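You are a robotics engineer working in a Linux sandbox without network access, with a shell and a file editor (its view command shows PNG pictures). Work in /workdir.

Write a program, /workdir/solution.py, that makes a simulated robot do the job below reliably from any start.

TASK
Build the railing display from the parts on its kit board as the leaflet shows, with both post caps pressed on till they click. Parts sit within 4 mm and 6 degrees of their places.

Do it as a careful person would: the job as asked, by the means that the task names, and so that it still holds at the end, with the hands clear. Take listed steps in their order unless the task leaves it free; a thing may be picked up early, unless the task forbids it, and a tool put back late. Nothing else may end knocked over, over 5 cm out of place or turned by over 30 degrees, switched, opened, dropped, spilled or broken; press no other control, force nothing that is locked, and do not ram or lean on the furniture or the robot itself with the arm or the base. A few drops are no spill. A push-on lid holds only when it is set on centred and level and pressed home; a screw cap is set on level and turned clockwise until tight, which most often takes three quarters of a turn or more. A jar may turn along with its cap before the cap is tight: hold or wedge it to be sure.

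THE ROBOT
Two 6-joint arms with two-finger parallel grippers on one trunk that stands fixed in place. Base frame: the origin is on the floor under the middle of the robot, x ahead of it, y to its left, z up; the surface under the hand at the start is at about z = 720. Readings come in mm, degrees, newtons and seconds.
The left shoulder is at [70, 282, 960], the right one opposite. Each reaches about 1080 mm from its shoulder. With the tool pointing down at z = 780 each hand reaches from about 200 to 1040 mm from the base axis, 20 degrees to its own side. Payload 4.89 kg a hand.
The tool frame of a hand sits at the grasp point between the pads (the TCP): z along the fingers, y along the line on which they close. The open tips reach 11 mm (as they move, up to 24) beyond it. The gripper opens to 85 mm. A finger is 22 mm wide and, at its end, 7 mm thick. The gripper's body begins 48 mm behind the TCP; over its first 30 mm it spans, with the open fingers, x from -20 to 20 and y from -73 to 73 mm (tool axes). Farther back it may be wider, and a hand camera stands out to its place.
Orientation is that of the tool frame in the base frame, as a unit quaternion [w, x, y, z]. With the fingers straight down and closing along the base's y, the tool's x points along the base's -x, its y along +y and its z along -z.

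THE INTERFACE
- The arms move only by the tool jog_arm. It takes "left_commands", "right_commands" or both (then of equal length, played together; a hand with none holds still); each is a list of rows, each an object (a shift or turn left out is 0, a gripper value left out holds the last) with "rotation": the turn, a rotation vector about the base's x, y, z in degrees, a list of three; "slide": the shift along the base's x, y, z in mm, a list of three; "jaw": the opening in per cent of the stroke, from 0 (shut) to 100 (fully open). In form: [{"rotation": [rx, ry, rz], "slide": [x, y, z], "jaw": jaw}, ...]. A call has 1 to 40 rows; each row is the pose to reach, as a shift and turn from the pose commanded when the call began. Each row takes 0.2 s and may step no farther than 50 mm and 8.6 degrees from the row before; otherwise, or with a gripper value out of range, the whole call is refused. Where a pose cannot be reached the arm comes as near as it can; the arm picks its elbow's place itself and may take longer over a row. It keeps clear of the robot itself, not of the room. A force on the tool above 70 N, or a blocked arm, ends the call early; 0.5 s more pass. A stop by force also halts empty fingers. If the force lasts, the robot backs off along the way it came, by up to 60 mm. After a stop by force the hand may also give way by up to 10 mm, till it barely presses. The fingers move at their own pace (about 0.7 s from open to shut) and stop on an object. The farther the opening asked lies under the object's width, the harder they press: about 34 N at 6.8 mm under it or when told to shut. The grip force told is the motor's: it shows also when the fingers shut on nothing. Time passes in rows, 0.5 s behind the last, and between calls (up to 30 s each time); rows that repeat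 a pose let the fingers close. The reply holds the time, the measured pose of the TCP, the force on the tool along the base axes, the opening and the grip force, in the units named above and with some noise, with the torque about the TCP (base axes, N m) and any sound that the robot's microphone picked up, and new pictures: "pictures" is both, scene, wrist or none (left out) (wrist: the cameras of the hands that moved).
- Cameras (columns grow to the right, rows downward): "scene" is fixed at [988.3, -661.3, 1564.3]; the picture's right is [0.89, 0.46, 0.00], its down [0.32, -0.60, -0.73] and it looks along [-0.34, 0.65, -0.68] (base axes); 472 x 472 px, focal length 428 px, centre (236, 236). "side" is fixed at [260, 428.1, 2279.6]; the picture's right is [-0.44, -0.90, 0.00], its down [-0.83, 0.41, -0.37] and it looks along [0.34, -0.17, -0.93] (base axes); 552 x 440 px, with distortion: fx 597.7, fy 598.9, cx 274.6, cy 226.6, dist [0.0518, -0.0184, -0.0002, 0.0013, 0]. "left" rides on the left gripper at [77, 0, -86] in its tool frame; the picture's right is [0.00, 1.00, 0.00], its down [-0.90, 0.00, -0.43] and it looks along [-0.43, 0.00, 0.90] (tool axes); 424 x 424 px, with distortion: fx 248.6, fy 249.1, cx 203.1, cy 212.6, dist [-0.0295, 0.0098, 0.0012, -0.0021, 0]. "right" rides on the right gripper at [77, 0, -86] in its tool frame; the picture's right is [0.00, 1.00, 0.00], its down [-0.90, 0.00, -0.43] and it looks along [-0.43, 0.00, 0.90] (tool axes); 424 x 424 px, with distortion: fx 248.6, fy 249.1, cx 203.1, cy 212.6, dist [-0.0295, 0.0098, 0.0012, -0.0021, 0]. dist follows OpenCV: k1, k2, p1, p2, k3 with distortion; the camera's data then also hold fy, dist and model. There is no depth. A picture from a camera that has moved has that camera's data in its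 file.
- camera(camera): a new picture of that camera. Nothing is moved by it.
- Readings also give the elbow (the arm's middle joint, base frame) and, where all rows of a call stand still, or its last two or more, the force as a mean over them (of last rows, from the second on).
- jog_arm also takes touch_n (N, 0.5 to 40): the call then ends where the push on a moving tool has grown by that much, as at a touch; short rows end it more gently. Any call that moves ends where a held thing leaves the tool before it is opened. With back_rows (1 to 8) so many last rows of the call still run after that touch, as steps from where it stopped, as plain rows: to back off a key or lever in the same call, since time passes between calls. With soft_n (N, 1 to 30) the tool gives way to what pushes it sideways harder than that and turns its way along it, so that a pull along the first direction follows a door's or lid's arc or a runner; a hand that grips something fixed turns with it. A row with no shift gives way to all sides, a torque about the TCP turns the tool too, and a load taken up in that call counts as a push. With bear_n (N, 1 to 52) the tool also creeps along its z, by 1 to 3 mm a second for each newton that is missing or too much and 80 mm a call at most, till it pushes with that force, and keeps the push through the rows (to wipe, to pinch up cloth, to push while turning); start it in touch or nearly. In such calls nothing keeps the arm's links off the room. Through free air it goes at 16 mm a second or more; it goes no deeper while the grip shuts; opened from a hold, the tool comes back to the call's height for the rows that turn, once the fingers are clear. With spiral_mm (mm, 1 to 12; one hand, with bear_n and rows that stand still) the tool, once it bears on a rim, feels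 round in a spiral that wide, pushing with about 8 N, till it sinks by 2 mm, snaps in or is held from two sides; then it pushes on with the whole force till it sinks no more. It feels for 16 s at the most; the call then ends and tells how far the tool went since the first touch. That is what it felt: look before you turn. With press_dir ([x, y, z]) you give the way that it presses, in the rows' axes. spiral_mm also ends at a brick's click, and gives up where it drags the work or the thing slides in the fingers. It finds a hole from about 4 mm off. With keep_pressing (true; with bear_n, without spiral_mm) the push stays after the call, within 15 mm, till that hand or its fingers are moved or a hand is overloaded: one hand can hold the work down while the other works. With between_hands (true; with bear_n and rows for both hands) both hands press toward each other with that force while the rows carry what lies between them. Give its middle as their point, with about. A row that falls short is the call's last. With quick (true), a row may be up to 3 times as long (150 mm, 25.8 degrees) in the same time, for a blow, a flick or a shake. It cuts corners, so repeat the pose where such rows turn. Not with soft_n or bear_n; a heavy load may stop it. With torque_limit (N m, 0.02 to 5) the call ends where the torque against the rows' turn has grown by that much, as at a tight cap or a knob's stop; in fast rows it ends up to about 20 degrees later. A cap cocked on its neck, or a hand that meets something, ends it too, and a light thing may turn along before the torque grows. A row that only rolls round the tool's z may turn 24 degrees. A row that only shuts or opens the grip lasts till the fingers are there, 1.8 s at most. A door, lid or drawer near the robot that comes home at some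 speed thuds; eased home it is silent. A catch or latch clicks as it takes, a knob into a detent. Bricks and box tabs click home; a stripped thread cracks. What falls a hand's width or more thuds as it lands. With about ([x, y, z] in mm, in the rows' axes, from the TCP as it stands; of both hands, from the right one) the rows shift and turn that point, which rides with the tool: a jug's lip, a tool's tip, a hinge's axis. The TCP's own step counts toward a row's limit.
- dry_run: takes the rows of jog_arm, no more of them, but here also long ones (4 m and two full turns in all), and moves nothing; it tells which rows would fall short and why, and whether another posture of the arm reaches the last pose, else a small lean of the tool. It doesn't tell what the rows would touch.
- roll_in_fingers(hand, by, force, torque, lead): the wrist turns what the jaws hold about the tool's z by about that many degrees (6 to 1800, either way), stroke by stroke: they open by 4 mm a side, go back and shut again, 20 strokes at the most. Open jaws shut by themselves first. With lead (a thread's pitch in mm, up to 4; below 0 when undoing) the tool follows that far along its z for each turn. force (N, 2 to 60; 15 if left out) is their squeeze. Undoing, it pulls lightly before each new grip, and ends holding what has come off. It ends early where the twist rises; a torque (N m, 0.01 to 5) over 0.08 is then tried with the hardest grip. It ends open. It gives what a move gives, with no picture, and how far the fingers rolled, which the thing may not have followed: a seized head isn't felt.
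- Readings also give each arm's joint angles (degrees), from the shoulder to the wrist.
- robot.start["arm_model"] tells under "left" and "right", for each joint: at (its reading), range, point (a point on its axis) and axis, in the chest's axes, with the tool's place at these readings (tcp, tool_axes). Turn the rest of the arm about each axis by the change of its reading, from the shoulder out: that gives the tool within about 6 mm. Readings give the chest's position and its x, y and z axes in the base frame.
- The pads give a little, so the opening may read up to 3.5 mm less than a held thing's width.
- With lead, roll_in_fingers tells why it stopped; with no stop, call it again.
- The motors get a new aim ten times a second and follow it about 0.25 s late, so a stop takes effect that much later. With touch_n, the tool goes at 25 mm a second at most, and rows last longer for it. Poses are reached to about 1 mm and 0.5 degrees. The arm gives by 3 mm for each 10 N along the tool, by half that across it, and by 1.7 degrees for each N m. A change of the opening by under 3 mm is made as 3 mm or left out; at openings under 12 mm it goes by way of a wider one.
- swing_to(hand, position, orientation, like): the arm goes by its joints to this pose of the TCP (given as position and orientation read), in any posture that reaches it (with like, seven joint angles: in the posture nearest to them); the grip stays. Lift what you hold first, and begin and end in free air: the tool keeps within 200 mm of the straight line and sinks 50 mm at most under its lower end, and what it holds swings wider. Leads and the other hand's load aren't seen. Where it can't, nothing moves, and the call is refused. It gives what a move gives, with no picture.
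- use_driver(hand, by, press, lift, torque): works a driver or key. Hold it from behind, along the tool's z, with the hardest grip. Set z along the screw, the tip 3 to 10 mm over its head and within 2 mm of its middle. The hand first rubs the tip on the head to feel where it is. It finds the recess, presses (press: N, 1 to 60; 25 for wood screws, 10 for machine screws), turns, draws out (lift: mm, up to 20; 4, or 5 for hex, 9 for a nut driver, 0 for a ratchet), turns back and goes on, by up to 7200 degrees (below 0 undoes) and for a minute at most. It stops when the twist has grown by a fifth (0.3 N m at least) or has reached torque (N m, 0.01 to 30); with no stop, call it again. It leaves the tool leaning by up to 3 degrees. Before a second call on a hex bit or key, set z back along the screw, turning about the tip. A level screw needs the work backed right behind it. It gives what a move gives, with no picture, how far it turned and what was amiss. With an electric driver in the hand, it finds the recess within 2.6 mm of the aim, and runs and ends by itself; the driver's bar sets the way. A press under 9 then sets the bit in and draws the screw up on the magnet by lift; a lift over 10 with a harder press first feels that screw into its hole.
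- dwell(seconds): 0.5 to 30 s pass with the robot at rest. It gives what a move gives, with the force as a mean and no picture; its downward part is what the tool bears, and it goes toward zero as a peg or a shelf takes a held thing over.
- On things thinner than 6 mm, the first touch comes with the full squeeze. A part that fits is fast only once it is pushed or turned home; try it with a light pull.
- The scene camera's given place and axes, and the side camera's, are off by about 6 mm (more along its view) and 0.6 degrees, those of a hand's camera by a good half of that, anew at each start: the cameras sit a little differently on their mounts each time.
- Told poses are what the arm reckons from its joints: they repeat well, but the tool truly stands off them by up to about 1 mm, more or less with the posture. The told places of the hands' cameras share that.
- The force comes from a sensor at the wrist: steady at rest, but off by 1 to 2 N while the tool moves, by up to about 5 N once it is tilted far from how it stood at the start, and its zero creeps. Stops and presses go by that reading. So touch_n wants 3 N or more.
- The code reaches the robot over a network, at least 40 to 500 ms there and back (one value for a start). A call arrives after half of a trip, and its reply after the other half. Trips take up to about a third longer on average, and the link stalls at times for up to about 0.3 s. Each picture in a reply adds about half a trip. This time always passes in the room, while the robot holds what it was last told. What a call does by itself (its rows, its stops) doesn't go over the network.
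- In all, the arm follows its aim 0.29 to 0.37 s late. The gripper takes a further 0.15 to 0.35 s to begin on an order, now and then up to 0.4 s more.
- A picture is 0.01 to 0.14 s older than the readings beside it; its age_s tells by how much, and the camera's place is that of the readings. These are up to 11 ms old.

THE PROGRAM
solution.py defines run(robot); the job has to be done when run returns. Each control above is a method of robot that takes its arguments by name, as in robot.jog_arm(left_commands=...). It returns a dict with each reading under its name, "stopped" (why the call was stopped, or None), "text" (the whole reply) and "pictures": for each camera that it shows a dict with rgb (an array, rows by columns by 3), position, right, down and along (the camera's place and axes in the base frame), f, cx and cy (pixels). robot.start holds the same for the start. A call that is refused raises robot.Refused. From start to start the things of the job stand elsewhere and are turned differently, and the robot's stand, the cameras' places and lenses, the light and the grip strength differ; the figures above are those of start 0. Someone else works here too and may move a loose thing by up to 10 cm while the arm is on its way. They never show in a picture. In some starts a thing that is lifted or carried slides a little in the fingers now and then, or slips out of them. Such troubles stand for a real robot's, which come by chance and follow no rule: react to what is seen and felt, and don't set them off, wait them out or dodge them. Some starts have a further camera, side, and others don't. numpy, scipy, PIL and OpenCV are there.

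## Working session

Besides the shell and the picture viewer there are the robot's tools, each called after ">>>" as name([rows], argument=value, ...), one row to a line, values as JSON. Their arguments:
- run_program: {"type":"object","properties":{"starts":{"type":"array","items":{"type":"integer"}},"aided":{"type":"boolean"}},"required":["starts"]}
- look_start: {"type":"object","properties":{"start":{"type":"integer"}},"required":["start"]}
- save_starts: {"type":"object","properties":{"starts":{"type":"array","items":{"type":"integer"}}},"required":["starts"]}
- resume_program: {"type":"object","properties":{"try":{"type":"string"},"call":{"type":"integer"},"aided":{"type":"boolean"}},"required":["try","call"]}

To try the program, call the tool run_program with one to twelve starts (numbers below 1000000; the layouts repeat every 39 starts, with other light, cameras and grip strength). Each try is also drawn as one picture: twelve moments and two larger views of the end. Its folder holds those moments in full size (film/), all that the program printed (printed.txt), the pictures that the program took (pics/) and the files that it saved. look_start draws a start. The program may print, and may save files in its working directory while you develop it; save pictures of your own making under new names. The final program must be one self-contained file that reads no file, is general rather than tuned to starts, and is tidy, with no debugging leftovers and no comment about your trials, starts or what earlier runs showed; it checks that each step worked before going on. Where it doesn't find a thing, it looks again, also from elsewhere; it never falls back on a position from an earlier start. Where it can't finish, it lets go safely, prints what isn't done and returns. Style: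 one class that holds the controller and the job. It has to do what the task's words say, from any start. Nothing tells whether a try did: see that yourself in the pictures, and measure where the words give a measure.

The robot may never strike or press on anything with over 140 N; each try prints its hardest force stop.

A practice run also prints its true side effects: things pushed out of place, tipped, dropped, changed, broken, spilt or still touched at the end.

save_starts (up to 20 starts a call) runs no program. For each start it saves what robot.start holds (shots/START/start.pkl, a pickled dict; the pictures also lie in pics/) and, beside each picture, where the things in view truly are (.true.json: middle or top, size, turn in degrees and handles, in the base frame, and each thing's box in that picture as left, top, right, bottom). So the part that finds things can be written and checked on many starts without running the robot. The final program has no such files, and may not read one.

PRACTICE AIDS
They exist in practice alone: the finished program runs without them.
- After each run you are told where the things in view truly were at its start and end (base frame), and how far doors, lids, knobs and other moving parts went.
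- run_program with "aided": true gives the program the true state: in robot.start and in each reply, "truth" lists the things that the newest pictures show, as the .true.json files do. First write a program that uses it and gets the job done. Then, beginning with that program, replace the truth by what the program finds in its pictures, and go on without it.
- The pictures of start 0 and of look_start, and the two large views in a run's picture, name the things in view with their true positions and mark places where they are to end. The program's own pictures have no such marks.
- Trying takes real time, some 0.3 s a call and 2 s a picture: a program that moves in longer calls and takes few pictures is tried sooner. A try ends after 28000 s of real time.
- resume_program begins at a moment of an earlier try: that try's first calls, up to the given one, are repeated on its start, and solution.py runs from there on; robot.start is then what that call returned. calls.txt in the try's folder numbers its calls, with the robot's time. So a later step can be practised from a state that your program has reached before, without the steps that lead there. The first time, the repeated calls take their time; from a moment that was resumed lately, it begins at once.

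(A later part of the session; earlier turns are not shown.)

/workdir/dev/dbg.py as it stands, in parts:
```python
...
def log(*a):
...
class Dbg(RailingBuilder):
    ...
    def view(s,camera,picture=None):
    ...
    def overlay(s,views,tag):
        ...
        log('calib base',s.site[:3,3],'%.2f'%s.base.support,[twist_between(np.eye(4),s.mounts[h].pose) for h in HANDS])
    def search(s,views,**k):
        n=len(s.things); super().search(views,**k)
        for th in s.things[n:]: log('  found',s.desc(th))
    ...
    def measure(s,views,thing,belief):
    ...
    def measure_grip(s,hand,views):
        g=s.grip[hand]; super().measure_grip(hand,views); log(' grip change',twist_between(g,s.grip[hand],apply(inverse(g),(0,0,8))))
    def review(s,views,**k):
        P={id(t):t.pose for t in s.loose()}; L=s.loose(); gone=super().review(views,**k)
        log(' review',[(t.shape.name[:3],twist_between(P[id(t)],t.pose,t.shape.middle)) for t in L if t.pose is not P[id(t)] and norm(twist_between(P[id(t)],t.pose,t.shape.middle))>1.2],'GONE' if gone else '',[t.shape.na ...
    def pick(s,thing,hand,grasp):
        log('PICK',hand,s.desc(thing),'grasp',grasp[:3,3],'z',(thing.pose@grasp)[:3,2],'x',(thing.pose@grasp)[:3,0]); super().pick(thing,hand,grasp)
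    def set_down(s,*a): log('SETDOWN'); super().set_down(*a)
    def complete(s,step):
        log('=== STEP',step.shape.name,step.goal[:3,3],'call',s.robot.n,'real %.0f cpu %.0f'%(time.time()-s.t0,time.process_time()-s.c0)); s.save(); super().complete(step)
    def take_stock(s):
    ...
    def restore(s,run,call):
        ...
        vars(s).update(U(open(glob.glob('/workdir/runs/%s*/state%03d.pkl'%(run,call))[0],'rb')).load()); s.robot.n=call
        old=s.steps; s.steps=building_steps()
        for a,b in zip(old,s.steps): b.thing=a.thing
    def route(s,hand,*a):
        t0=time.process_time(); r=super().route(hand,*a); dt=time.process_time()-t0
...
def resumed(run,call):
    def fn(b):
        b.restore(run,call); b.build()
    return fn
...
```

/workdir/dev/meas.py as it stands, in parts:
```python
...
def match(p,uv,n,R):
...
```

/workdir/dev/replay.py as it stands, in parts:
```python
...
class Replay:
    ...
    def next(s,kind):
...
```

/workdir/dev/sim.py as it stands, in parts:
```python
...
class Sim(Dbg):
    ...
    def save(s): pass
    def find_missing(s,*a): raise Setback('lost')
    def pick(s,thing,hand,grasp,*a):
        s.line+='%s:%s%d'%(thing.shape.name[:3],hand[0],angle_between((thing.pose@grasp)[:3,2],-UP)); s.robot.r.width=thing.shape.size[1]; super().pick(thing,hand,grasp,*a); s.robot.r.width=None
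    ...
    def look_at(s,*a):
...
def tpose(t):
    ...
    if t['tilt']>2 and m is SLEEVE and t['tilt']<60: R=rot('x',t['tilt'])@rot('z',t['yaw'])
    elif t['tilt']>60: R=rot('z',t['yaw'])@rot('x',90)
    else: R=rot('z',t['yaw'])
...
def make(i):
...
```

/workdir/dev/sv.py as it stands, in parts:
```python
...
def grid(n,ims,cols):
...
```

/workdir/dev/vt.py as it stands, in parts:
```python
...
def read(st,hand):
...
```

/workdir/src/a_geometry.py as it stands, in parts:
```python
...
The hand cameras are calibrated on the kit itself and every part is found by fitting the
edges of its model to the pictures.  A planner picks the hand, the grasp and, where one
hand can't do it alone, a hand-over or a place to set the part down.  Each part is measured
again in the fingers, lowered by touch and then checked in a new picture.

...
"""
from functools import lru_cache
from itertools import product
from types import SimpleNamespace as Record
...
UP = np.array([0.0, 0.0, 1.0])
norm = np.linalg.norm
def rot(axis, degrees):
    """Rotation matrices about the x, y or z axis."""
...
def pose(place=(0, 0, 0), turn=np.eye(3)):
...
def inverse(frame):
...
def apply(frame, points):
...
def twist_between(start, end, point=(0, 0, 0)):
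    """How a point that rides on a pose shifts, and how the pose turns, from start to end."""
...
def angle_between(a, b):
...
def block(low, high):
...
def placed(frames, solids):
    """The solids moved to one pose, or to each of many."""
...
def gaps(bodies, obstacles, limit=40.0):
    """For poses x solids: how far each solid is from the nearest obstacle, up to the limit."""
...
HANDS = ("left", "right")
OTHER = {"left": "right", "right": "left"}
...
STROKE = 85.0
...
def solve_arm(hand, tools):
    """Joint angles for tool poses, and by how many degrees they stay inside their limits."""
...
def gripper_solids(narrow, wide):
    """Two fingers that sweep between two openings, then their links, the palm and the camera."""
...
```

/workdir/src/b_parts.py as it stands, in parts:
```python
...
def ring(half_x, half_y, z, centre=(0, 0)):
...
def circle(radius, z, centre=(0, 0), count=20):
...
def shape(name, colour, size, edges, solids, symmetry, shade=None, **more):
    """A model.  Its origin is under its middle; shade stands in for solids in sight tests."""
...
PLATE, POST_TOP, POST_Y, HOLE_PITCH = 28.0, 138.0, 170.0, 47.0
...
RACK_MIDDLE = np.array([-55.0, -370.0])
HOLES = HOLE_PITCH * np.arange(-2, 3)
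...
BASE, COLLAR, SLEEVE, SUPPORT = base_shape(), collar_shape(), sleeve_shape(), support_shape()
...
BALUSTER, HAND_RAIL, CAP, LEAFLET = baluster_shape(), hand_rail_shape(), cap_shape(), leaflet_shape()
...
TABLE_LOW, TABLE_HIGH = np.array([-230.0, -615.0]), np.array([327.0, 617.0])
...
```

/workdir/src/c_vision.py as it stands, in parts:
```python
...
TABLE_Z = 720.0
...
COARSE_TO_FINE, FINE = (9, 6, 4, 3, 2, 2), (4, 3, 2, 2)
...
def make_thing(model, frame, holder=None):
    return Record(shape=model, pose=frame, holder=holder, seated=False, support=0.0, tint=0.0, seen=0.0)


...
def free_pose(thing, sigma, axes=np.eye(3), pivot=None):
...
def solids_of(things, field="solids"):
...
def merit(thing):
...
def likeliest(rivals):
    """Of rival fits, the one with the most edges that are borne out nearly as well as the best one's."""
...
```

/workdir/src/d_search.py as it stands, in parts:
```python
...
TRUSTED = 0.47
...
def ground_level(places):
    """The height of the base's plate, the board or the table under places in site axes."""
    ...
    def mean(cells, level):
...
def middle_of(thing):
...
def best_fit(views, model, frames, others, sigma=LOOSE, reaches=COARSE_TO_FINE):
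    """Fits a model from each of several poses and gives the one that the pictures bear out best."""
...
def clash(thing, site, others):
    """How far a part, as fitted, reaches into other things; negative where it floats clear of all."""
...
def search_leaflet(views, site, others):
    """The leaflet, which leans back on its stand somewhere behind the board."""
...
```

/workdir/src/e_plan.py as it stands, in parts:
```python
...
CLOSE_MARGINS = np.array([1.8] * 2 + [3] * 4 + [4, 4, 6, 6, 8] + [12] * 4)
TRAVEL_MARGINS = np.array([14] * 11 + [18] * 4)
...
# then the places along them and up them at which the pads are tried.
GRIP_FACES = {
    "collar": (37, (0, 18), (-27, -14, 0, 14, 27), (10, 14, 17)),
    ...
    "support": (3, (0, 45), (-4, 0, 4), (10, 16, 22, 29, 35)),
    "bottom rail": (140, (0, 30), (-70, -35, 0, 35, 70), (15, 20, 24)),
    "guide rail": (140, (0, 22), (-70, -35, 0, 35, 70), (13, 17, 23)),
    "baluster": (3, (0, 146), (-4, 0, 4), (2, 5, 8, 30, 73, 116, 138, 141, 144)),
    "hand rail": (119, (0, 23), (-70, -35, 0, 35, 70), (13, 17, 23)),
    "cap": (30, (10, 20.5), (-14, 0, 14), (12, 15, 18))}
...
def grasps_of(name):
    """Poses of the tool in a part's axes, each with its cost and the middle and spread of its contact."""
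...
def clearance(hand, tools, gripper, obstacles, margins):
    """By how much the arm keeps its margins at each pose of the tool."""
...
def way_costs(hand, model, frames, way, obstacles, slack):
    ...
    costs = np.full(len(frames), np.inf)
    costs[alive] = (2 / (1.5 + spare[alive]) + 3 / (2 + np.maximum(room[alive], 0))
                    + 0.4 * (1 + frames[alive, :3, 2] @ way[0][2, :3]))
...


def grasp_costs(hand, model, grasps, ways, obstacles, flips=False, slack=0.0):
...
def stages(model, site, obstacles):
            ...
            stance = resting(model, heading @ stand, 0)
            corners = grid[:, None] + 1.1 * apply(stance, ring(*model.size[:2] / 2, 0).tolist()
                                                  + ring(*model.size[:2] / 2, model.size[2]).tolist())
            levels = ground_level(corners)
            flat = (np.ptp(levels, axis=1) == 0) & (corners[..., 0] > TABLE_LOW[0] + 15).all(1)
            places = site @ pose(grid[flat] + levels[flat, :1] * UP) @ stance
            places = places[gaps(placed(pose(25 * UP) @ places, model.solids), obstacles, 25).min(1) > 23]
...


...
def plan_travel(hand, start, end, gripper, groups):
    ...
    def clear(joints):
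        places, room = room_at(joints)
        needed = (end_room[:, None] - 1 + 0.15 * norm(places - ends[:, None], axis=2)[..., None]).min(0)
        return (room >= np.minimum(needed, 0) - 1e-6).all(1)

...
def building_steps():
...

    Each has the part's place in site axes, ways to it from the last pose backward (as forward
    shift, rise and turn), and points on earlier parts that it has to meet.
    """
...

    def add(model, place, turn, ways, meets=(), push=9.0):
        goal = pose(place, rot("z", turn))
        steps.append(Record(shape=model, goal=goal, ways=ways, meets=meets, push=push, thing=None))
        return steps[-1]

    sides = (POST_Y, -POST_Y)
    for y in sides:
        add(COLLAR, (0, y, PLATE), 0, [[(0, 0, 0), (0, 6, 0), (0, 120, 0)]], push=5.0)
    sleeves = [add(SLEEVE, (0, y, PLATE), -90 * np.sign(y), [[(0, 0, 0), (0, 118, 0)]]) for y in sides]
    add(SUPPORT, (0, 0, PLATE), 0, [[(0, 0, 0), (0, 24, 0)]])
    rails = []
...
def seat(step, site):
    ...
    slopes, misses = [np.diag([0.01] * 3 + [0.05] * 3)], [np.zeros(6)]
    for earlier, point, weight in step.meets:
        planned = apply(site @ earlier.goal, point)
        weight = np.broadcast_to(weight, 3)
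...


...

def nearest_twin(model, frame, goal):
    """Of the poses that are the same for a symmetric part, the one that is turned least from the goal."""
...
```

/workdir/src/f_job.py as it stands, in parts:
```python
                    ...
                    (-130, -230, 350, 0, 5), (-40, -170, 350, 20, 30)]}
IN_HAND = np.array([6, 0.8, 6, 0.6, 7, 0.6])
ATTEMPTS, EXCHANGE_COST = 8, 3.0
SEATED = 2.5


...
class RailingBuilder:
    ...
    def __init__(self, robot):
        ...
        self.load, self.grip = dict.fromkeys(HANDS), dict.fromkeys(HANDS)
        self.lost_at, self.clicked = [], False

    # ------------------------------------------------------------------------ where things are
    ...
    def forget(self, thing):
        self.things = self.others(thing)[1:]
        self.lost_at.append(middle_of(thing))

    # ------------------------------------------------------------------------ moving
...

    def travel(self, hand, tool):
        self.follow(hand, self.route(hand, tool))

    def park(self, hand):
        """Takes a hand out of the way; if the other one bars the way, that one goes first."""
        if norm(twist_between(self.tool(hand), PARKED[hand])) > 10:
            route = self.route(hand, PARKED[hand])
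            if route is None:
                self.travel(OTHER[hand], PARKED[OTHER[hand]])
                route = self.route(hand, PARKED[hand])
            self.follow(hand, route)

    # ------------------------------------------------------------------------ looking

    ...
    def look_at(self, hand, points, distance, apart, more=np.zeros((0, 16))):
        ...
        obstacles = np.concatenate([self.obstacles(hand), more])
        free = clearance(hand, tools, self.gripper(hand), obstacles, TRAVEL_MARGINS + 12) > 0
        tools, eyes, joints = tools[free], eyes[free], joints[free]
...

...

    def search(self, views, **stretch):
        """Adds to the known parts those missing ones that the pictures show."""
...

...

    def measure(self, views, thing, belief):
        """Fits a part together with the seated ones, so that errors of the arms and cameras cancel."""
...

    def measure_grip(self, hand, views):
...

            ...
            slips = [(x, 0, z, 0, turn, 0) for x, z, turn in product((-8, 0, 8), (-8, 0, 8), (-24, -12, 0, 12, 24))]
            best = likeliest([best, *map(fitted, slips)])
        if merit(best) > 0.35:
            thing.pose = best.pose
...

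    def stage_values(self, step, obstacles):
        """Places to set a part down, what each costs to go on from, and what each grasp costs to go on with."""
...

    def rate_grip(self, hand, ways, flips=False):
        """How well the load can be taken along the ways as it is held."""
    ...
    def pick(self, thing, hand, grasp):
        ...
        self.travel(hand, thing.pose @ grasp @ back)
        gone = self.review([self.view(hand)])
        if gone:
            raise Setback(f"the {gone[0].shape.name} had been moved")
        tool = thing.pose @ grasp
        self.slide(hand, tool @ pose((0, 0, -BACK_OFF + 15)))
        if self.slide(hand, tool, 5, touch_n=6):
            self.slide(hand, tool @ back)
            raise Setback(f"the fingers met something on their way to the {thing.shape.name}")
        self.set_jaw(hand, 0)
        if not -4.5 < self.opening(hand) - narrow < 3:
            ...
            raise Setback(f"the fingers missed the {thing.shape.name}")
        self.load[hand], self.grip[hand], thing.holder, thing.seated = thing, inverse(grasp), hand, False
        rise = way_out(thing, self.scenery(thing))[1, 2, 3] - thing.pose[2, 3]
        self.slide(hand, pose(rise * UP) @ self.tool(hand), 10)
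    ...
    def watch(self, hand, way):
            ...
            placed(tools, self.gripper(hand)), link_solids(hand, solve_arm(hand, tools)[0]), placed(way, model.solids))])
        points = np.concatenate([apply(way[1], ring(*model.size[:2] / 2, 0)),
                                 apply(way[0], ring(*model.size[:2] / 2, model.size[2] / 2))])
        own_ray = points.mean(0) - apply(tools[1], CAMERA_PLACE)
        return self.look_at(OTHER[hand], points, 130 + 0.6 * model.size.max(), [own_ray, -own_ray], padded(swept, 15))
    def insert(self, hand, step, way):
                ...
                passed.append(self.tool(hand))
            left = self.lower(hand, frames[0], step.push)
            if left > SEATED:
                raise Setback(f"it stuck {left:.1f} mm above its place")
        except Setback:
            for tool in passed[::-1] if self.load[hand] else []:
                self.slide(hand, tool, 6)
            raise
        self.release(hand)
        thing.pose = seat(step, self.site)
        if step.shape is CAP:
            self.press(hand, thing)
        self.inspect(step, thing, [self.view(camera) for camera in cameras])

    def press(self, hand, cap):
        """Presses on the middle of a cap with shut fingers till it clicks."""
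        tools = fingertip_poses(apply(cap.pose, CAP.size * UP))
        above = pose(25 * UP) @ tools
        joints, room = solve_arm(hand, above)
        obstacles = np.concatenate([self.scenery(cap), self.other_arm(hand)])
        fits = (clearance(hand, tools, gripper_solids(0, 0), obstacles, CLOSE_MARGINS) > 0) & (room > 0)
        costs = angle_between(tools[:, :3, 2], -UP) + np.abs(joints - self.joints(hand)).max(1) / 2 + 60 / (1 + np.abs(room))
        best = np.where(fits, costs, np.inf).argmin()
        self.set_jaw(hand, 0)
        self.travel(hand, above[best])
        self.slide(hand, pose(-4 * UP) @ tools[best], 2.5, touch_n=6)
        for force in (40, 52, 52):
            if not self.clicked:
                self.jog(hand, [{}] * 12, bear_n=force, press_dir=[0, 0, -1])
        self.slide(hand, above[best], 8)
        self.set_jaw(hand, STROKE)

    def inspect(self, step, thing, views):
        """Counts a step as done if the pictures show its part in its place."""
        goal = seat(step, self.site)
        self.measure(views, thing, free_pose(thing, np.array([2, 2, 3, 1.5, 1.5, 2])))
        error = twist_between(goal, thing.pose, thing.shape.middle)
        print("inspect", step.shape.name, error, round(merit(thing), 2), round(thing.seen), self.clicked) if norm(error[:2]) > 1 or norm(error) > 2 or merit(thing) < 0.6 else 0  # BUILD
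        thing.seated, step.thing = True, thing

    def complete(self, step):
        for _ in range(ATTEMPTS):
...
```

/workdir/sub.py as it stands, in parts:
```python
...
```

View /workdir/v/ly.png

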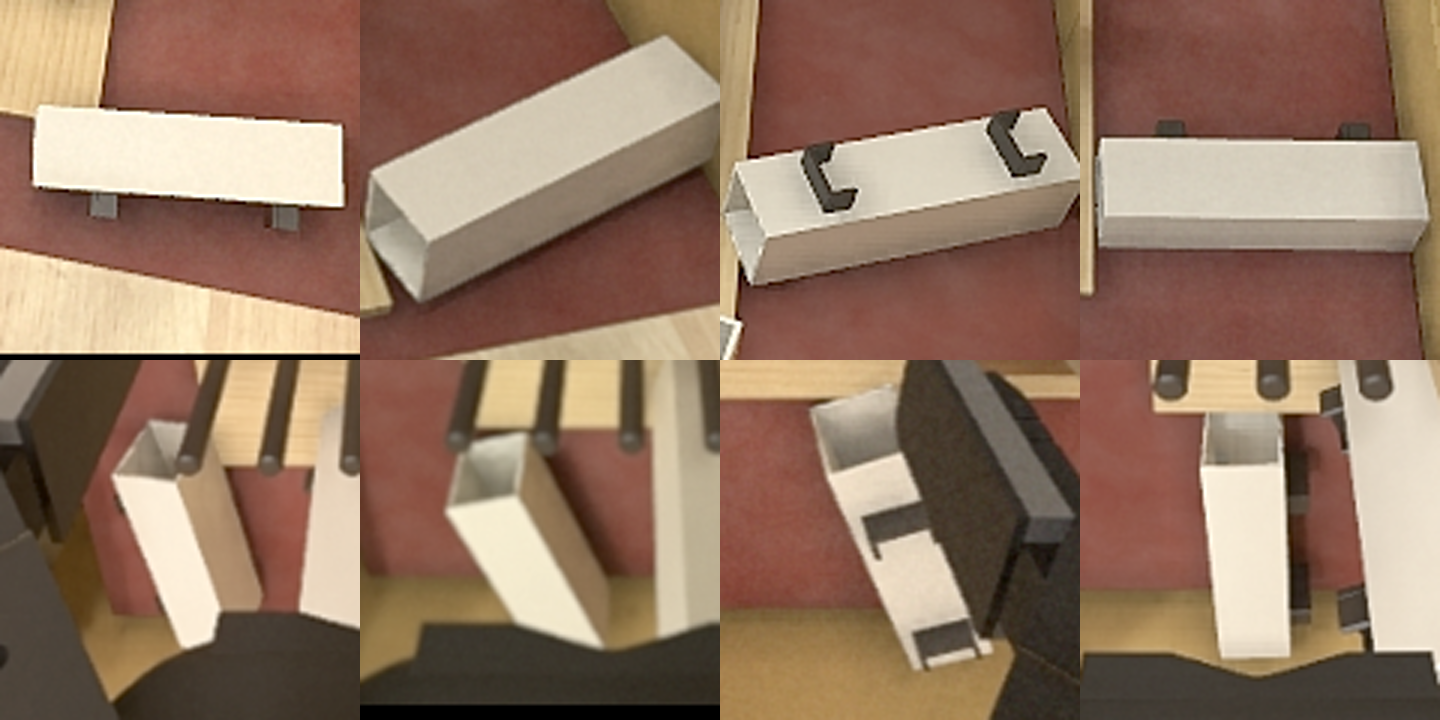

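```bash
cd /workdir && cat > dev/ms.py <<'E'
"""fit statistics from logs"""
import sys,re,glob,numpy as np
np.set_printoptions(precision=2,suppress=True,linewidth=200)
S={}
for f in sum((glob.glob('/workdir/runs/%s*/log.txt'%a) for a in sys.argv[1:]),[]):
    L=open(f).read().split('\n')
    for i,l in enumerate(L):
        m=re.match(r' measure #(\d+) (.*?) at \[.*?\] sup ([\d.]+) tint ([\d.]+) seen (\d+) (?:vs truth \[(.*?)\])?',l)
        if m:
            kind='grip%d'%l.split('drift')[1].count('[') if L[i+1].startswith(' grip') else 'seat'
            e=np.array(m[6].split(),float) if m[6] else np.zeros(3)
            S.setdefault((m[2],kind),[]).append((float(m[3])*min(1,.4+float(m[4])),int(m[5]),np.hypot(*e[:2]),abs(e[2])))
for k,v in sorted(S.items()):
    v=np.array(v); print('%-12s %-6s n%3d merit'%(*k,len(v)),np.percentile(v[:,0],[0,10,50]),'seen',np.percentile(v[:,1],[0,50]).astype(int),'xy',np.percentile(v[:,2],[50,100]),'z',np.percentile(v[:,3],[50,100]))
E
python dev/ms.py 011 012; grep -h "PRINT inspect" runs/012*/log.txt | cut -c1-100 | head -30; python dev/show.py 012_start1 | tail -22 | cut -c1-200
```

```text
baluster     grip1  n 20 merit [0.8  0.81 0.85] seen [49 59] xy [1.59 5.8 ] z [0.5 4.2]
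baluster     grip2  n 20 merit [0.75 0.78 0.86] seen [84 99] xy [0.82 1.49] z [0.35 1.2 ]
baluster     seat   n 20 merit [0.66 0.68 0.77] seen [35 54] xy [0.69 1.86] z [0.2 1.3]
bottom rail  grip1  n  4 merit [0.82 0.82 0.83] seen [81 85] xy [1.17 1.84] z [0.1 0.5]
bottom rail  grip2  n 12 merit [0.75 0.85 0.89] seen [205 212] xy [0.51 1.3 ] z [0.65 0.9 ]
bottom rail  seat   n  4 merit [0.86 0.88 0.93] seen [263 269] xy [0.66 0.78] z [0.65 0.8 ]
cap          grip1  n  4 merit [0.63 0.65 0.72] seen [74 75] xy [0.58 1.04] z [0.5 1.1]
cap          grip2  n  4 merit [0.69 0.7  0.73] seen [117 134] xy [0.52 0.89] z [0.45 0.6 ]
cap          seat   n  4 merit [0.84 0.84 0.85] seen [126 152] xy [0.4  0.57] z [0.9 1.1]
collar       grip1  n 18 merit [0.57 0.62 0.69] seen [25 96] xy [1.28 3.19] z [0.25 1.4 ]
collar       grip2  n 12 merit [0.53 0.6  0.69] seen [ 46 100] xy [1.4  2.32] z [0.5 1.5]
collar       seat   n 10 merit [0.74 0.75 0.78] seen [ 64 101] xy [0.95 1.49] z [0.2 0.7]
guide rail   grip1  n  4 merit [0.65 0.67 0.71] seen [85 86] xy [1.21 1.92] z [0.3 0.7]
guide rail   grip2  n 12 merit [0.72 0.76 0.79] seen [183 210] xy [0.83 1.71] z [0.2 0.9]
guide rail   seat   n  4 merit [0.85 0.85 0.86] seen [244 244] xy [0.62 0.67] z [0.2 0.5]
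hand rail    grip1  n  2 merit [0.82 0.82 0.82] seen [26 26] xy [1.4  1.86] z [1.  1.4]
hand rail    grip2  n  2 merit [0.77 0.77 0.78] seen [102 102] xy [1.78 2.98] z [0.3 0.4]
hand rail    seat   n  2 merit [0.79 0.79 0.8 ] seen [131 132] xy [0.94 1.08] z [0.1 0.1]
sleeve       grip1  n 10 merit [0.43 0.65 0.8 ] seen [ 42 116] xy [0.65 1.89] z [0.25 0.7 ]
sleeve       grip2  n  9 merit [0.67 0.68 0.76] seen [172 231] xy [1.08 2.55] z [0.3 1.1]
sleeve       seat   n  8 merit [0.65 0.66 0.76] seen [236 289] xy [0.83 2.06] z [0.3 1.1]
support      grip1  n  4 merit [0.54 0.58 0.67] seen [48 52] xy [1.14 1.36] z [0.7 1.2]
support      grip2  n  4 merit [0.66 0.68 0.76] seen [ 57 104] xy [1.04 1.75] z [1.  1.1]
support      seat   n  4 merit [0.82 0.83 0.87] seen [110 124] xy [1.02 1.17] z [1.05 1.2 ]
PRINT inspect collar [-0.5 -1.1  0.2  0.3 -0.8 -0.1] 0.8 124 False
PRINT inspect collar [-1.8  0.4  0.2 -0.4 -0.3 -0.6] 0.77 64 False
PRINT inspect bottom rail [ 0.6  0.9 -0.4 -0.1 -0.3 -0.1] 0.92 264 False
PRINT inspect sleeve [-0.6  0.9  0.7  0.  -0.2  0.2] 0.76 339 False
PRINT inspect sleeve [-0.7 -1.3  0.3  0.1 -0.1  0.3] 0.83 305 False
PRINT inspect collar [-1.  -0.4 -0.1 -0.1 -0.6 -0.1] 0.75 76 False
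SETDOWN
 route right None cpu 1.9
PRINT sleeve: there is no clear way for right hand
SETDOWN
 route right None cpu 1.7
PRINT sleeve: there is no clear way for right hand
Traceback (most recent call last):
 File "/workdir/dev/dbg.py", line 89, in go
 try: (fn or Dbg.build)(b)
 ~~~~~~~~~~~~~~~~~^^^
 File "/workdir/src/f_job.py", line 529, in build
 self.complete(step)
 ~~~~~~~~~~~~~^^^^^^
 File "/workdir/dev/dbg.py", line 65, in complete
 log('=== STEP',step.shape.name,step.goal[:3,3],'call',s.robot.n,'real %.0f cpu %.0f'%(time.time()-s.t0,time.process_time()-s.c0)); s.save(); super().complete(step)
 ~~~~~~~~~~~~~~~~^^^^^^
 File "/workdir/src/f_job.py", line 523, in complete
 raise Setback(f"{step.shape.name} could not be put in")
f_job.Setback: sleeve could not be put in

END real 295 cpu 64
```

```bash
cd /workdir && python dev/show.py 012_start1 | grep -B12 -m1 "shifted" | cut -c1-220; cat > /tmp/t.py <<'E'
import sys; sys.path.insert(0,'/workdir/dev')
from sim import *
import e_plan
b=make(2)
orig=RailingBuilder.look_at
def la(s,hand,points,distance,apart,more=np.zeros((0,16))):
    target = points.mean(0)
    tools, eyes = viewpoints(target, distance + np.array([0, 70, 150]))
    joints, room = solve_arm(hand, tools); n0=(room>5).sum()
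    tools=tools[room>5]
    f1=clearance(hand, tools, s.gripper(hand), s.obstacles(hand), TRAVEL_MARGINS + 12) > 0
    f2=clearance(hand, tools, s.gripper(hand), more, TRAVEL_MARGINS + 12) > 0
    v=orig(s,hand,points,distance,apart,more)
    print(hand,distance,n0,f1.sum(),f2.sum(),(f1&f2).sum(),v is not None)
    return v
RailingBuilder.look_at=la
for st in b.steps[:2]: b.complete(st)
print(open('log.txt').read()[-600:])
E
python /tmp/t.py
```

```text
 measure #93 sleeve at [81.1 -265.6 155.] sup 0.89 tint 0.79 seen 46 vs truth [-1.2 0.8 -0.2] yaw -3.6/-3 tilt 0.7/1 drift [-0. -0. 0.]
 grip change [-0.3 1.5 0.9 0.7 -0.4 -0.3]
 measure #99 sleeve at [0.3 172.3 254.9] sup 0.68 tint 0.67 seen 181 vs truth [1.1 2.3 -0.1] yaw -89.9/-90 tilt 0.2/0 drift [-0.1 0.4 0.3] [1.2 -0.4 0.2]
 grip change [1. 0.2 -1.5 0. -0.2 -0.1]
 #103 t273 l n34 touch9.0 soft3 p[862.2 410.6 967.1] f[0.7 1.9 2.2] w55.9 
 measure #107 sleeve at [-0.2 170. 138.1] sup 0.65 tint 0.74 seen 250 vs truth [0.5 2. 0.2] yaw -90.1/-90 tilt 0.2/0 drift [-0.3 -0.3 0.5] [1.2 0. 0.2]
=== STEP sleeve [0. -170. 28.] call 107 real 243 cpu 38
PICK right sleeve at [-63. -552.4 99.1] sup 0.83 tint 0.64 seen 492 vs truth [0.4 1.6 -0.2] yaw -91.7/-91 tilt 0.1/0 grasp [-7.9 0. 207.9] z [-0. -0.7 -0.7] x [0. 0.7 -0.7]
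 measure #116 sleeve at [-63.5 -553.2 144.] sup 0.76 tint 0.17 seen 47 vs truth [-0.1 1.8 -0.3] yaw -91.7/-91 tilt 0.1/0 drift [0. -0. -0.]
 grip change [-0. -0. -0.7 0. -0.7 -0.]
 measure #122 sleeve at [0.2 -160.5 250.5] sup 0.76 tint 0.75 seen 278 vs truth [1. 1.4 0.2] yaw 89.5/90 tilt 5.4/5 drift [-0.1 -0.6 0.1] [0.5 -0.2 0.4]
 grip change [3.9 -0.6 6.4 0.5 -5.2 0.4]
PRINT sleeve: it has shifted in fingers
right 174.4 71 8 14 6 True
right 174.4 317 5 23 0 False
3.4 547.2 813.5] f[0. 0. 0.] w85.0  
   #16 t54 l n1  p[762.9 539.8 800.4] f[0. 0. 0.] w85.0  
   #17 t57 l n12 touch6 p[761.  512.6 752.7] f[0. 0. 0.] w85.0  
   #18 t58 l n1  jaw0 p[761.  512.6 752.7] f[0. 0. 0.] w74.0  
   #19 t60 l n5  p[761.  512.6 797.7] f[0. 0. 0.] w74.0  
   #20 t67 l n31  p[783.5  12.2 901.3] f[0. 0. 0.] w74.0  
   #21 t73 l n26 touch14 p[783.5  12.2 787.3] f[0. 0. 0.] w74.0  
   #22 t75 l n5 touch5.0 soft3 p[783.5  12.3 779.8] f[0. 0. 0.] w74.0  
   #23 t76 l n1  jaw85 p[783.5  12.3 779.8] f[0. 0. 0.] w85.0  
   #24 t78 l n6  p[748.5  12.2 840.5] f[0. 0. 0.] w85.0  
```

```bash
cd /workdir && python - <<'E'
from sub import *
sub('a','''edges of its model to the pictures.  A planner picks the hand, the grasp and, where one
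hand can't do it alone, a hand-over or a place to set the part down.  Each part is measured
again in the fingers, lowered by touch and then checked in a new picture.''','''edges of its model to the pictures.  A planner picks the hand, the grasp and, where one
grasp isn't enough, a place to set the part down.  Each part is measured again in the
fingers, lowered by touch while the other hand watches, and then checked in new pictures.''')
sub('e','''    "bottom rail": (140, (0, 30), (-70, -35, 0, 35, 70), (15, 20, 24)),
    "guide rail": (140, (0, 22), (-70, -35, 0, 35, 70), (13, 17, 23)),''','''    "bottom rail": (140, (0, 30), ALONG_RAILS, (15, 20, 24)),
    "guide rail": (140, (0, 22), ALONG_RAILS, (13, 17, 23)),''')
sub('e','''(119, (0, 23), (-70, -35, 0, 35, 70), (13, 17, 23))''','''(119, (0, 23), ALONG_RAILS, (13, 17, 23))''')
sub('e','''GRIP_FACES = {''','''ALONG_RAILS = (-100, -70, -35, 0, 35, 70, 100)
GRIP_FACES = {''')
sub('e',"3 / (2 + np.maximum(room[alive], 0))","8 / (4 + np.maximum(room[alive], 0))")
sub('e','''        needed = (end_room[:, None] - 1 + 0.15 * norm(places - ends[:, None], axis=2)[..., None]).min(0)
''','''        growth = np.interp(norm(places - ends[:, None], axis=2), (0, 30, 90, 1090), (0, 3, 8, 158))
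        needed = (end_room[:, None] - 1 + growth[..., None]).min(0)
''')
sub('e','''    for earlier, point, weight in step.meets:
''','''    for earlier, point, weight in filter(lambda meeting: meeting[0].thing, step.meets):
''')
sub('e','''    def add(model, place, turn, ways, meets=(), push=9.0):
        goal = pose(place, rot("z", turn))
        steps.append(Record(shape=model, goal=goal, ways=ways, meets=meets, push=push, thing=None))
        return steps[-1]

    sides = (POST_Y, -POST_Y)
    for y in sides:
        add(COLLAR, (0, y, PLATE), 0, [[(0, 0, 0), (0, 6, 0), (0, 120, 0)]], push=5.0)
    sleeves = [add(SLEEVE, (0, y, PLATE), -90 * np.sign(y), [[(0, 0, 0), (0, 118, 0)]]) for y in sides]
''','''    def add(model, place, turn, ways, meets=(), push=9.0, inside=None):
        goal = pose(place, rot("z", turn))
        steps.append(Record(shape=model, goal=goal, ways=ways, meets=meets, push=push, inside=inside, thing=None))
        return steps[-1]

    sides = (POST_Y, -POST_Y)
    collars = [add(COLLAR, (0, y, PLATE), 0, [[(0, 0, 0), (0, 6, 0), (0, 120, 0)]], push=5.0) for y in sides]
    sleeves = [add(SLEEVE, (0, y, PLATE), -90 * np.sign(y), [[(0, 0, 0), (0, 118, 0)]], inside=collar)
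               for y, collar in zip(sides, collars)]
''')
sub('e','''    shift, rise and turn), and points on earlier parts that it has to meet.''','''    shift, rise and turn), points on earlier parts that it has to meet, the force with which it
    is lowered and, for a sleeve, the collar that it goes into.''')
between('e','def nearest_twin',None,'''def misfit(thing, goal):
    """How far a part's edges are from where they belong, given that its equal turns don't count."""
    points = thing.shape.points
    return min(norm(apply(twin, points) - apply(goal, points), axis=1).max() for twin in thing.pose @ thing.shape.symmetry)


def corners(model, frame, share=1.0):
    """The corners of a part's box at a share of its height."""
    return apply(frame, ring(*model.size[:2] / 2, share * model.size[2]))
''')
sub('e','''            corners = grid[:, None] + 1.1 * apply(stance, ring(*model.size[:2] / 2, 0).tolist()
                                                  + ring(*model.size[:2] / 2, model.size[2]).tolist())
            levels = ground_level(corners)
            flat = (np.ptp(levels, axis=1) == 0) & (corners[..., 0] > TABLE_LOW[0] + 15).all(1)
''','''            box = grid[:, None] + 1.1 * np.concatenate([corners(model, stance, share) for share in (0, 1)])
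            levels = ground_level(box)
            flat = (np.ptp(levels, axis=1) == 0) & (box[..., 0] > TABLE_LOW[0] + 15).all(1)
''')
sub('c',"seated=False, support","seated=False, handy=False, support")

sub('f','''IN_HAND = np.array([6, 0.8, 6, 0.6, 7, 0.6])
ATTEMPTS, EXCHANGE_COST = 8, 3.0
SEATED = 2.5
''','''IN_HAND, AS_SEEN = np.array([6, 0.8, 6, 0.6, 7, 0.6]), np.array([2, 2, 2, 1.5, 1.5, 2])
SETBACKS, ROUNDS, EXCHANGE_COST = 8, 100, 3.0
SEATED, IN_PLACE = 2.5, 4.5
''')
sub('f','''        self.lost_at, self.clicked = [], False
''','''        self.lost, self.setbacks, self.clicked, self.doubts = [], 0, False, []
        self.random = np.random.default_rng(0)
''')
sub('f','''        self.lost_at.append(middle_of(thing))
''','''        self.lost.append(thing)

    def due(self, model=None):
        """The first step that is still to do, of all or of those for one kind of part."""
        return next((step for step in self.steps if not step.thing and (model is None or step.shape is model)), None)

    def to_come(self, step=None):
        """The solids of the parts that are still to be put in, up to a step."""
        earlier = takewhile(lambda other: other is not step, self.steps)
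        return solids_of([make_thing(other.shape, self.site @ other.goal) for other in earlier if not other.thing])

    def busy_hand(self):
        return next((hand for hand in HANDS if self.load[hand]), None)
''')
sub('a',"from itertools import product","from itertools import product, takewhile")
between('f','    def travel(self','    # ------------------------------------------------------------------------ looking','''    def travel(self, hand, tool):
        """Takes a hand to a pose; if the other one bars the way, that one is parked first."""
        route = self.route(hand, tool)
        if route is None:
            self.follow(OTHER[hand], self.route(OTHER[hand], PARKED[OTHER[hand]]))
            route = self.route(hand, tool)
        self.follow(hand, route)

    def park(self, hand):
        if norm(twist_between(self.tool(hand), PARKED[hand])) > 10:
            self.travel(hand, PARKED[hand])

''')
sub('f',"distance + np.array([0, 70, 150]))","distance + np.array([0, 50, 100, 160, 240]))")
sub('f',"obstacles, TRAVEL_MARGINS + 12) > 0","obstacles, TRAVEL_MARGINS + 6) > 0")
between('f','    def search(self, views','    def measure(self','''    def search(self, views, lost=None, **stretch):
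        """Adds to the known parts those missing ones that the pictures show.

        Balusters are looked for in their rack first, and a lost part under where it last was.
        """
        if self.lacks(LEAFLET):
            self.things += search_leaflet(views, self.site, self.others())
        for y in HOLES:
            if self.lacks(BALUSTER):
                frame = self.site @ pose((*RACK_MIDDLE + (0, y), 0))
                thing = best_fit(views, BALUSTER, [frame], self.others(), np.array([2, 2, 0.5, 1, 1, 1]), FINE)
                if merit(thing) > 0.55 and thing.seen > 40 and clash(thing, self.site, self.things) < 30:
                    self.things.append(thing)
        if lost and self.lacks(lost.shape):
            thing = best_fit(views, lost.shape, pose(np.outer(np.arange(12, -160, -12), UP)) @ lost.pose, self.others())
            if merit(thing) > 0.62 and thing.seen > 40 and clash(thing, self.site, self.others()) < 30:
                self.things.append(thing)
        self.things += search([model for model in self.missing() if model is not LEAFLET],
                              views, self.site, self.others(), **stretch)

    def search_round(self, lost):
        """Looks from three sides at the stretch of the table where a part was lost."""
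        spot = np.clip(apply(inverse(self.site), middle_of(lost))[:2], TABLE_LOW + 40, TABLE_HIGH - 40)
        points = apply(self.site, circle(90, 30, spot, 8))
        unseen = placed(self.site, block((*spot - 200, 0), (*spot + 200, 230))[None])
        hand = "left" if spot[1] > -200 else "right"
        self.park(OTHER[hand])
        self.set_jaw(hand, STROKE)
        views = []
        for _ in range(3):
            views += filter(None, [self.look_at(hand, points, 370, [view.told[:3, 2] for view in views], unseen)])
        if views:
            self.review(views)
            self.search(views, lost, low=np.maximum(spot - 220, TABLE_LOW - 20), high=np.minimum(spot + 220, TABLE_HIGH))

    def search_table(self):
        """Checks the known parts and looks for the missing ones all over the table, from new places."""
        views = self.survey(self.random.uniform((-35, -45, 0), (35, 45, 20)), self.random.uniform(-30, 30))
        self.review(views)
        self.search(views)

    def find_missing(self):
        """Looks for parts where they were lost, and then everywhere."""
        for _ in range(3):
            if self.lost and self.missing():
                self.search_round(self.lost.pop(0))
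        for _ in range(2):
            if self.missing():
                self.search_table()
        self.lost = []

    def review(self, views, wanted=None):
        """Fits the loose parts anew and strikes off those that have left; a wanted part must show clearly."""
        for thing in self.loose():
            check = best_fit(views, thing.shape, [thing.pose], self.others(thing), AS_SEEN, (6, 4, 3, 2))
            least_seen, least_merit = (25, TRUSTED) if thing is wanted and not self.setbacks else (50, 0.3)
            if check.seen > least_seen and merit(check) < least_merit:
                self.forget(thing)
            elif check.seen > 50 and merit(check) > TRUSTED:
                thing.pose = check.pose

''')
sub('f','''            best = likeliest([best, *map(fitted, slips)])
''','''            slips += [(x, 0, 0, 0, 0, 0) for x in range(-108, 109, 12) if abs(x) < thing.shape.size[0] / 2]
            best = likeliest([best, *map(fitted, slips)])
''')
between('f','    def stage_values','    def rate_grip','''    def leeway(self):
        """How far the margins of a plan may be cut; it grows with each setback."""
        return min(0.3 * self.setbacks, 0.9)

    def stage_values(self, model, thing=None):
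        """Places where a part can wait for its step, what each costs to go on from, and what each grasp costs then."""
        step, grasps = self.due(model), grasps_of(model.name)
        obstacles = np.concatenate([self.scenery(thing), self.to_come(step)])
        frames = stages(model, self.site, obstacles)
        onward = direct = np.array([grasp_costs(hand, model, grasps, self.ways(step), obstacles, True, self.leeway()).costs
                                    for hand in HANDS])
        table = np.array([[grasp_costs(hand, model, grasps, [lifted(frame)], obstacles).costs for hand in HANDS]
                          for frame in frames]).reshape(len(frames), *direct.shape)
        for _ in range(3):
            values = (table + grasps.costs + onward).min((1, 2)) + EXCHANGE_COST
            staged = (table + values[:, None, None]).min(0, initial=np.inf)
            onward = np.minimum(direct, staged)
        return frames, values, staged

    def pick_costs(self, thing, hand, around):
        return grasp_costs(hand, thing.shape, grasps_of(thing.shape.name), [way_out(thing, around)], around, False, self.leeway())

    def choose_pick(self, things, step=None):
        """The part, hand and grasp that do a step most easily, or else lead to a place to set the part down."""
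        model = things[0].shape
        grasps, obstacles = grasps_of(model.name), self.scenery(*things)
        picks = [(thing, index, self.pick_costs(thing, hand, self.scenery(thing)))
                 for thing in things for index, hand in enumerate(HANDS)]
        own_costs = grasps.costs + 0.15 * self.setbacks * self.random.random(len(grasps.costs))

        def cheapest(onward):
            totals = np.array([pick.costs + own_costs + onward[index] + index for _, index, pick in picks])
            row, grasp = np.unravel_index(totals.argmin(), totals.shape)
            thing, index, pick = picks[row]
            return (thing, HANDS[index], pick.twin[grasp] @ grasps.frames[grasp]) if totals.min() < np.inf else None

        choice = step and cheapest([grasp_costs(hand, model, grasps, self.ways(step), obstacles, True, self.leeway()).costs
                                    for hand in HANDS])
        return choice or cheapest(self.stage_values(model)[2])

    def is_handy(self, thing):
        """Whether a part lies clear of the display to be, and can still be taken when its turn comes."""
        if not thing.handy:
            around = np.concatenate([self.scenery(*self.loose()), self.to_come(self.due(thing.shape))])
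            thing.handy = (gaps(placed(thing.pose, thing.shape.solids), self.to_come()).min() > 12
                           and any(self.pick_costs(thing, hand, around).costs.min() < np.inf for hand in HANDS))
        return thing.handy

    def next_pick(self, step):
        """What to take next: a part that must be moved early, the step's part, or one that hems that in."""
        wanted = self.loose(step.shape)
        rest = [thing for thing in self.loose() if thing.shape is not step.shape and thing.shape is not LEAFLET]
        early = [thing for thing in rest if not self.is_handy(thing)]
        close = [thing for thing in rest if gaps(solids_of([thing]), solids_of(wanted)).min() < 35]
        for things, aim in [([thing], None) for thing in early] + [(wanted, step)] + [([thing], None) for thing in close]:
            choice = self.choose_pick(things, aim)
            if choice:
                return choice
        raise Setback("no hand can take it where it lies")

''')
sub('f','''        gone = self.review([self.view(hand)])
        if gone:
            raise Setback(f"the {gone[0].shape.name} had been moved")
''','''        self.review([self.view(hand)], thing)
        if self.lost:
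            raise Setback(f"the {self.lost[0].shape.name} is no longer where it was")
''')
sub('f','''            self.slide(hand, tool @ back)
            raise Setback(f"the fingers met''','''            self.slide(hand, tool @ back)
            self.forget(thing)
            raise Setback(f"the fingers met''')
sub('f','''        self.load[hand], self.grip[hand], thing.holder, thing.seated = thing, inverse(grasp), hand, False
''','''        self.load[hand], self.grip[hand], thing.holder = thing, inverse(grasp), hand
''')
between('f','    def set_down','    def aim','''    def set_down(self, hand):
        """Puts the load where it is best taken from later or, failing that, on any free place."""
        thing = self.load[hand]
        self.park(OTHER[hand])
        frames, values, _ = self.stage_values(thing.shape, thing)
        ratings = [self.rate_grip(hand, [lifted(frame)]) for frame in frames]
        totals = np.minimum(values, 100) + [rating.costs[0] for rating in ratings]
        totals += self.setbacks * self.random.random(len(totals))
        if not np.isfinite(totals).any():
            raise Setback(f"there is no place to set the {thing.shape.name} down")
        frame, above = lifted(frames[totals.argmin()])
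        self.relabel(hand, ratings[totals.argmin()].twin[0])
        self.travel(hand, above @ inverse(self.grip[hand]))
        self.measure_grip(hand, [self.view(hand)])
        self.carry(hand, pose(12 * UP) @ frame)
        self.carry(hand, pose(-6 * UP) @ frame, 1.5, touch_n=4)
        self.release(hand)
        thing.pose, thing.handy = frame, True
        self.review([self.view(hand)], thing)

''')
sub('f','''        points = np.concatenate([apply(way[1], ring(*model.size[:2] / 2, 0)),
                                 apply(way[0], ring(*model.size[:2] / 2, model.size[2] / 2))])
''','''        points = np.concatenate([corners(model, way[1], 0), corners(model, way[0], 0.5)])
''')
between('f','            left = self.lower',None,'''            left = self.lower(hand, frames[0], step.push)
            if left > SEATED:
                if step.inside and self.setbacks and abs(left - step.inside.shape.size[2]) < 4:
                    step.inside.thing.seated, step.inside.thing = False, None
                raise Setback(f"it stuck {left:.1f} mm above its place")
        except Setback:
            for tool in passed[::-1] if self.load[hand] else []:
                self.slide(hand, tool, 6)
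            raise
        self.release(hand)
        thing.pose = seat(step, self.site)
        if step.shape is CAP:
            self.press(hand, thing)
        self.inspect(step, thing, [self.view(camera) for camera in cameras])

    def press(self, hand, cap):
        """Presses on the middle of a cap with shut fingers till it clicks."""
        tools = fingertip_poses(apply(cap.pose, CAP.size * UP))
        above = pose(25 * UP) @ tools
        joints, room = solve_arm(hand, above)
        obstacles = np.concatenate([self.scenery(cap), self.other_arm(hand)])
        fits = (clearance(hand, tools, gripper_solids(0, 0), obstacles, CLOSE_MARGINS) > 0) & (room > 0)
        costs = angle_between(tools[:, :3, 2], -UP) + np.abs(joints - self.joints(hand)).max(1) / 2 + 60 / (1 + np.abs(room))
        best = np.where(fits, costs, np.inf).argmin()
        self.set_jaw(hand, 0)
        self.travel(hand, above[best])
        self.slide(hand, pose(-4 * UP) @ tools[best], 2.5, touch_n=6)
        for force in (40, 52, 52):
            if not self.clicked:
                self.jog(hand, [{}] * 12, bear_n=force, press_dir=[0, 0, -1])
        self.slide(hand, above[best], 8)
        self.set_jaw(hand, STROKE)

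    def inspect(self, step, thing, views):
        """Counts a step as done if the pictures show its part in its place; looks from elsewhere if they don't."""
        goal = seat(step, self.site)
        for hand in (*HANDS, None):
            raised = pose(np.outer((0, 8, 16, 24), UP)) @ goal
            thing.pose = best_fit(views, step.shape, raised, self.others(thing), AS_SEEN, FINE).pose
            self.measure(views, thing, free_pose(thing, AS_SEEN))
            shown = merit(thing) > TRUSTED and thing.seen > 20
            if not hand or shown and misfit(thing, goal) < IN_PLACE:
                break
            self.set_jaw(hand, STROKE)
            views += filter(None, [self.look_at(hand, corners(step.shape, goal), 220, [view.told[:3, 2] for view in views])])
        if step.shape is CAP and self.clicked:
            thing.pose = goal
        elif not shown:
            self.forget(thing)
            raise Setback("it isn't to be seen in its place")
        elif misfit(thing, goal) > IN_PLACE:
            raise Setback("it sits askew")
        elif step.shape is CAP and not self.setbacks:
            raise Setback("it didn't click")
        elif step.shape is CAP:
            self.doubts.append("a cap sits on its post, but was not heard to click")
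        thing.seated, step.thing = True, thing

    # ------------------------------------------------------------------------ the whole job

    def advance(self, step):
        """Moves one part: into the step's place, or to where it waits for a better grasp or a later step."""
        if not self.busy_hand():
            if self.setbacks in (3, 6):
                self.search_table()
            if self.lost or self.lacks(step.shape):
                self.find_missing()
                for thing in self.loose(step.shape):
                    if step.shape is not CAP and misfit(thing, seat(step, self.site)) < IN_PLACE:
                        thing.seated, step.thing = True, thing
                        return
            if not self.loose(step.shape):
                self.setbacks += SETBACKS // 2
                raise Setback("it is nowhere to be seen")
            self.pick(*self.next_pick(step))
        hand = self.busy_hand()
        rating = self.load[hand].shape is step.shape and self.rate_grip(hand, self.ways(step), True)
        if rating and rating.costs[0] < np.inf:
            self.relabel(hand, rating.twin[0])
            self.insert(hand, step, step.ways[rating.way[0]])
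        else:
            self.set_down(hand)

    def build(self):
        """Takes the steps in their order, till all are done or one has failed too often."""
        self.take_stock()
        for _ in range(ROUNDS):
            step = self.due()
            if not step or self.setbacks >= SETBACKS:
                break
            try:
                self.advance(step)
            except Setback as trouble:
                print(f"{step.shape.name}: {trouble}; trying again")
                self.setbacks += 1
            if step.thing:
                self.setbacks = 0

    def check_display(self):
        """A last look at the whole display, for parts that have left their places since they were put in."""
        done = [step for step in self.steps if step.thing]
        points = apply(self.site, ring(20, POST_Y, 150))
        views = []
        for hand in HANDS:
            views += filter(None, [self.look_at(hand, points, 400, [view.told[:3, 2] for view in views])])
        for step in done:
            check = best_fit(views, step.shape, [step.thing.pose], self.others(step.thing), AS_SEEN, FINE)
            if check.seen > 50 and (merit(check) < 0.3 or misfit(check, self.site @ step.goal) > 1.5 * IN_PLACE):
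                self.doubts.append(f"a {step.shape.name} no longer shows in its place")

    def let_go(self):
        """Sets down what a hand still holds; where there is no free place, on what is below it."""
        for self.setbacks in range(3):
            with suppress(Setback):
                if self.busy_hand():
                    self.set_down(self.busy_hand())
        hand = self.busy_hand()
        if hand:
            depth = self.load[hand].pose[2, 3] - TABLE_Z + self.load[hand].shape.size.max()
            self.slide(hand, pose(-depth * UP) @ self.tool(hand), 5, touch_n=5)
            self.release(hand)

    def run(self):
        """Does the job, clears the hands away and tells what isn't done."""
        for stage in (self.build, self.let_go, self.check_display, *(partial(self.park, hand) for hand in HANDS)):
            try:
                if self.base or stage == self.build:
                    stage()
            except Setback as trouble:
                print(trouble)
        undone = [f"a {step.shape.name} is not put in" for step in self.steps if not step.thing] + self.doubts
        print("Not done: " + "; ".join(undone) if undone else "The railing display is built and both caps have clicked.")


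def run(robot):
    RailingBuilder(robot).run()
''')
sub('a',"from functools import lru_cache","from contextlib import suppress\nfrom functools import lru_cache, partial")
# dev wrapper
between('dev/dbg.py','    def review','    def pick','''    def review(s,views,*a):
        P={id(t):t.pose for t in s.loose()}; L=s.loose(); n=len(s.lost); super().review(views,*a); gone=s.lost[n:]
        log(' review',[(t.shape.name[:3],twist_between(P[id(t)],t.pose,t.shape.middle)) for t in L if t.pose is not P[id(t)] and norm(twist_between(P[id(t)],t.pose,t.shape.middle))>1.2],'GONE' if gone else '',[t.shape.name for t in gone])
        if gone: s.overlay(views,'gone')
''')
sub('dev/dbg.py',"def search(s,views,**k):\n        n=len(s.things); super().search(views,**k)","def search(s,views,*a,**k):\n        n=len(s.things); super().search(views,*a,**k)")
sub('dev/dbg.py',"def complete(s,step):","def advance(s,step):")
sub('dev/dbg.py',"super().complete(step)","super().advance(step)")
sub('dev/dbg.py',"b.restore(run,call); b.build()","b.restore(run,call); b.run()")
sub('dev/dbg.py',"(fn or Dbg.build)(b)","(fn or Dbg.run)(b)")
sub('dev/dbg.py',"        old=s.steps;","        for t in s.things: vars(t).setdefault('handy',False)\n        old=s.steps;")
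sub('dev/dbg.py',"    def route(s,hand,*a):","""    def inspect(s,step,thing,views):
        try: super().inspect(step,thing,views)
        finally: log(' inspect',step.shape.name,'misfit %.1f'%misfit(thing,seat(step,s.site)),twist_between(seat(step,s.site),thing.pose,thing.shape.middle)[:3],'views',len(views))
    def route(s,hand,*a):""")
sub('dev/sim.py',"    def find_missing(s,*a): raise Setback('lost')","    def find_missing(s,*a): raise Setback('lost')\n    def search_table(s): pass")
sub('dev/sim.py',"    elif t['tilt']>60: R=rot('z',t['yaw'])@rot('x',90)","    elif t['tilt']>60 and m is SLEEVE: R=rot('z',{-83:-5,16:16,0:0,92:2}.get(int(t['yaw']),0))@rot('y',90)@rot('z',{-83:-90,16:90,0:180,92:90}.get(int(t['yaw']),0))\n    elif t['tilt']>60: R=rot('z',t['yaw'])@rot('x',90)")
E
export OMP_NUM_THREADS=1 OPENBLAS_NUM_THREADS=1; (timeout 560 python dev/sim.py 3 8 10 2 > /tmp/a.txt 2>&1 & timeout 560 python dev/sim.py 19 38 33 1 > /tmp/b.txt 2>&1; wait); cat /tmp/a.txt /tmp/b.txt | cut -c1-400
```

```text
3 [863 183] * cap:l11>col:l30 col:l30 sle:l45 sle:r60 sup:l15 bot:l0 gui:l14 bal:l29 bal:l30 bal:l29 bal:l45 bal:l45 han:l14 cap:l14 cap:l14  t661 cpu22 
8 [863 183] col:l30 col:l30 sle:l60  t114 cpu16 ['sleeve: no hand can take it where it lies; trying again']
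10 [863 183] col:l30 col:l30 sle:l45  t116 cpu14 ['sleeve: no hand can take it where it lies; trying again']
2 [813 182] * col:l15 col:l29 sle:l44 sle:r14>sle:l44>sle:l15>sle:l30 sup:l15 bot:l0 gui:l0 bal:l14 bal:l30 bal:l30 bal:l30 bal:l45 han:l14 cap:l0 cap:l29  t769 cpu24 
19 [813 183] col:l30 col:l30 sle:r30>sle:l15  t163 cpu17 ['sleeve: no hand can take it where it lies; trying again']
38 [813 183] col:l30 col:l30>col:l30 sle:l45  t153 cpu15 ['sleeve: no hand can take it where it lies; trying again']
33 [813 283] col:l30 col:l30 sle:l30 sle:l45 sup:l15 bot:l0 gui:l0 bal:l15 bal:l15 bal:l15 bal:l30 bal:l30 han:l15 cap:l0 cap:l15  t704 cpu21 
1 [863 234] * col:l29 col:l29 sle:l45 sle:r44 sup:l30 bot:l0 gui:l0 bal:l30 bal:l30 bal:l30 bal:l30 bal:l45 han:l14 cap:l15 cap:l14  t662 cpu12 
```

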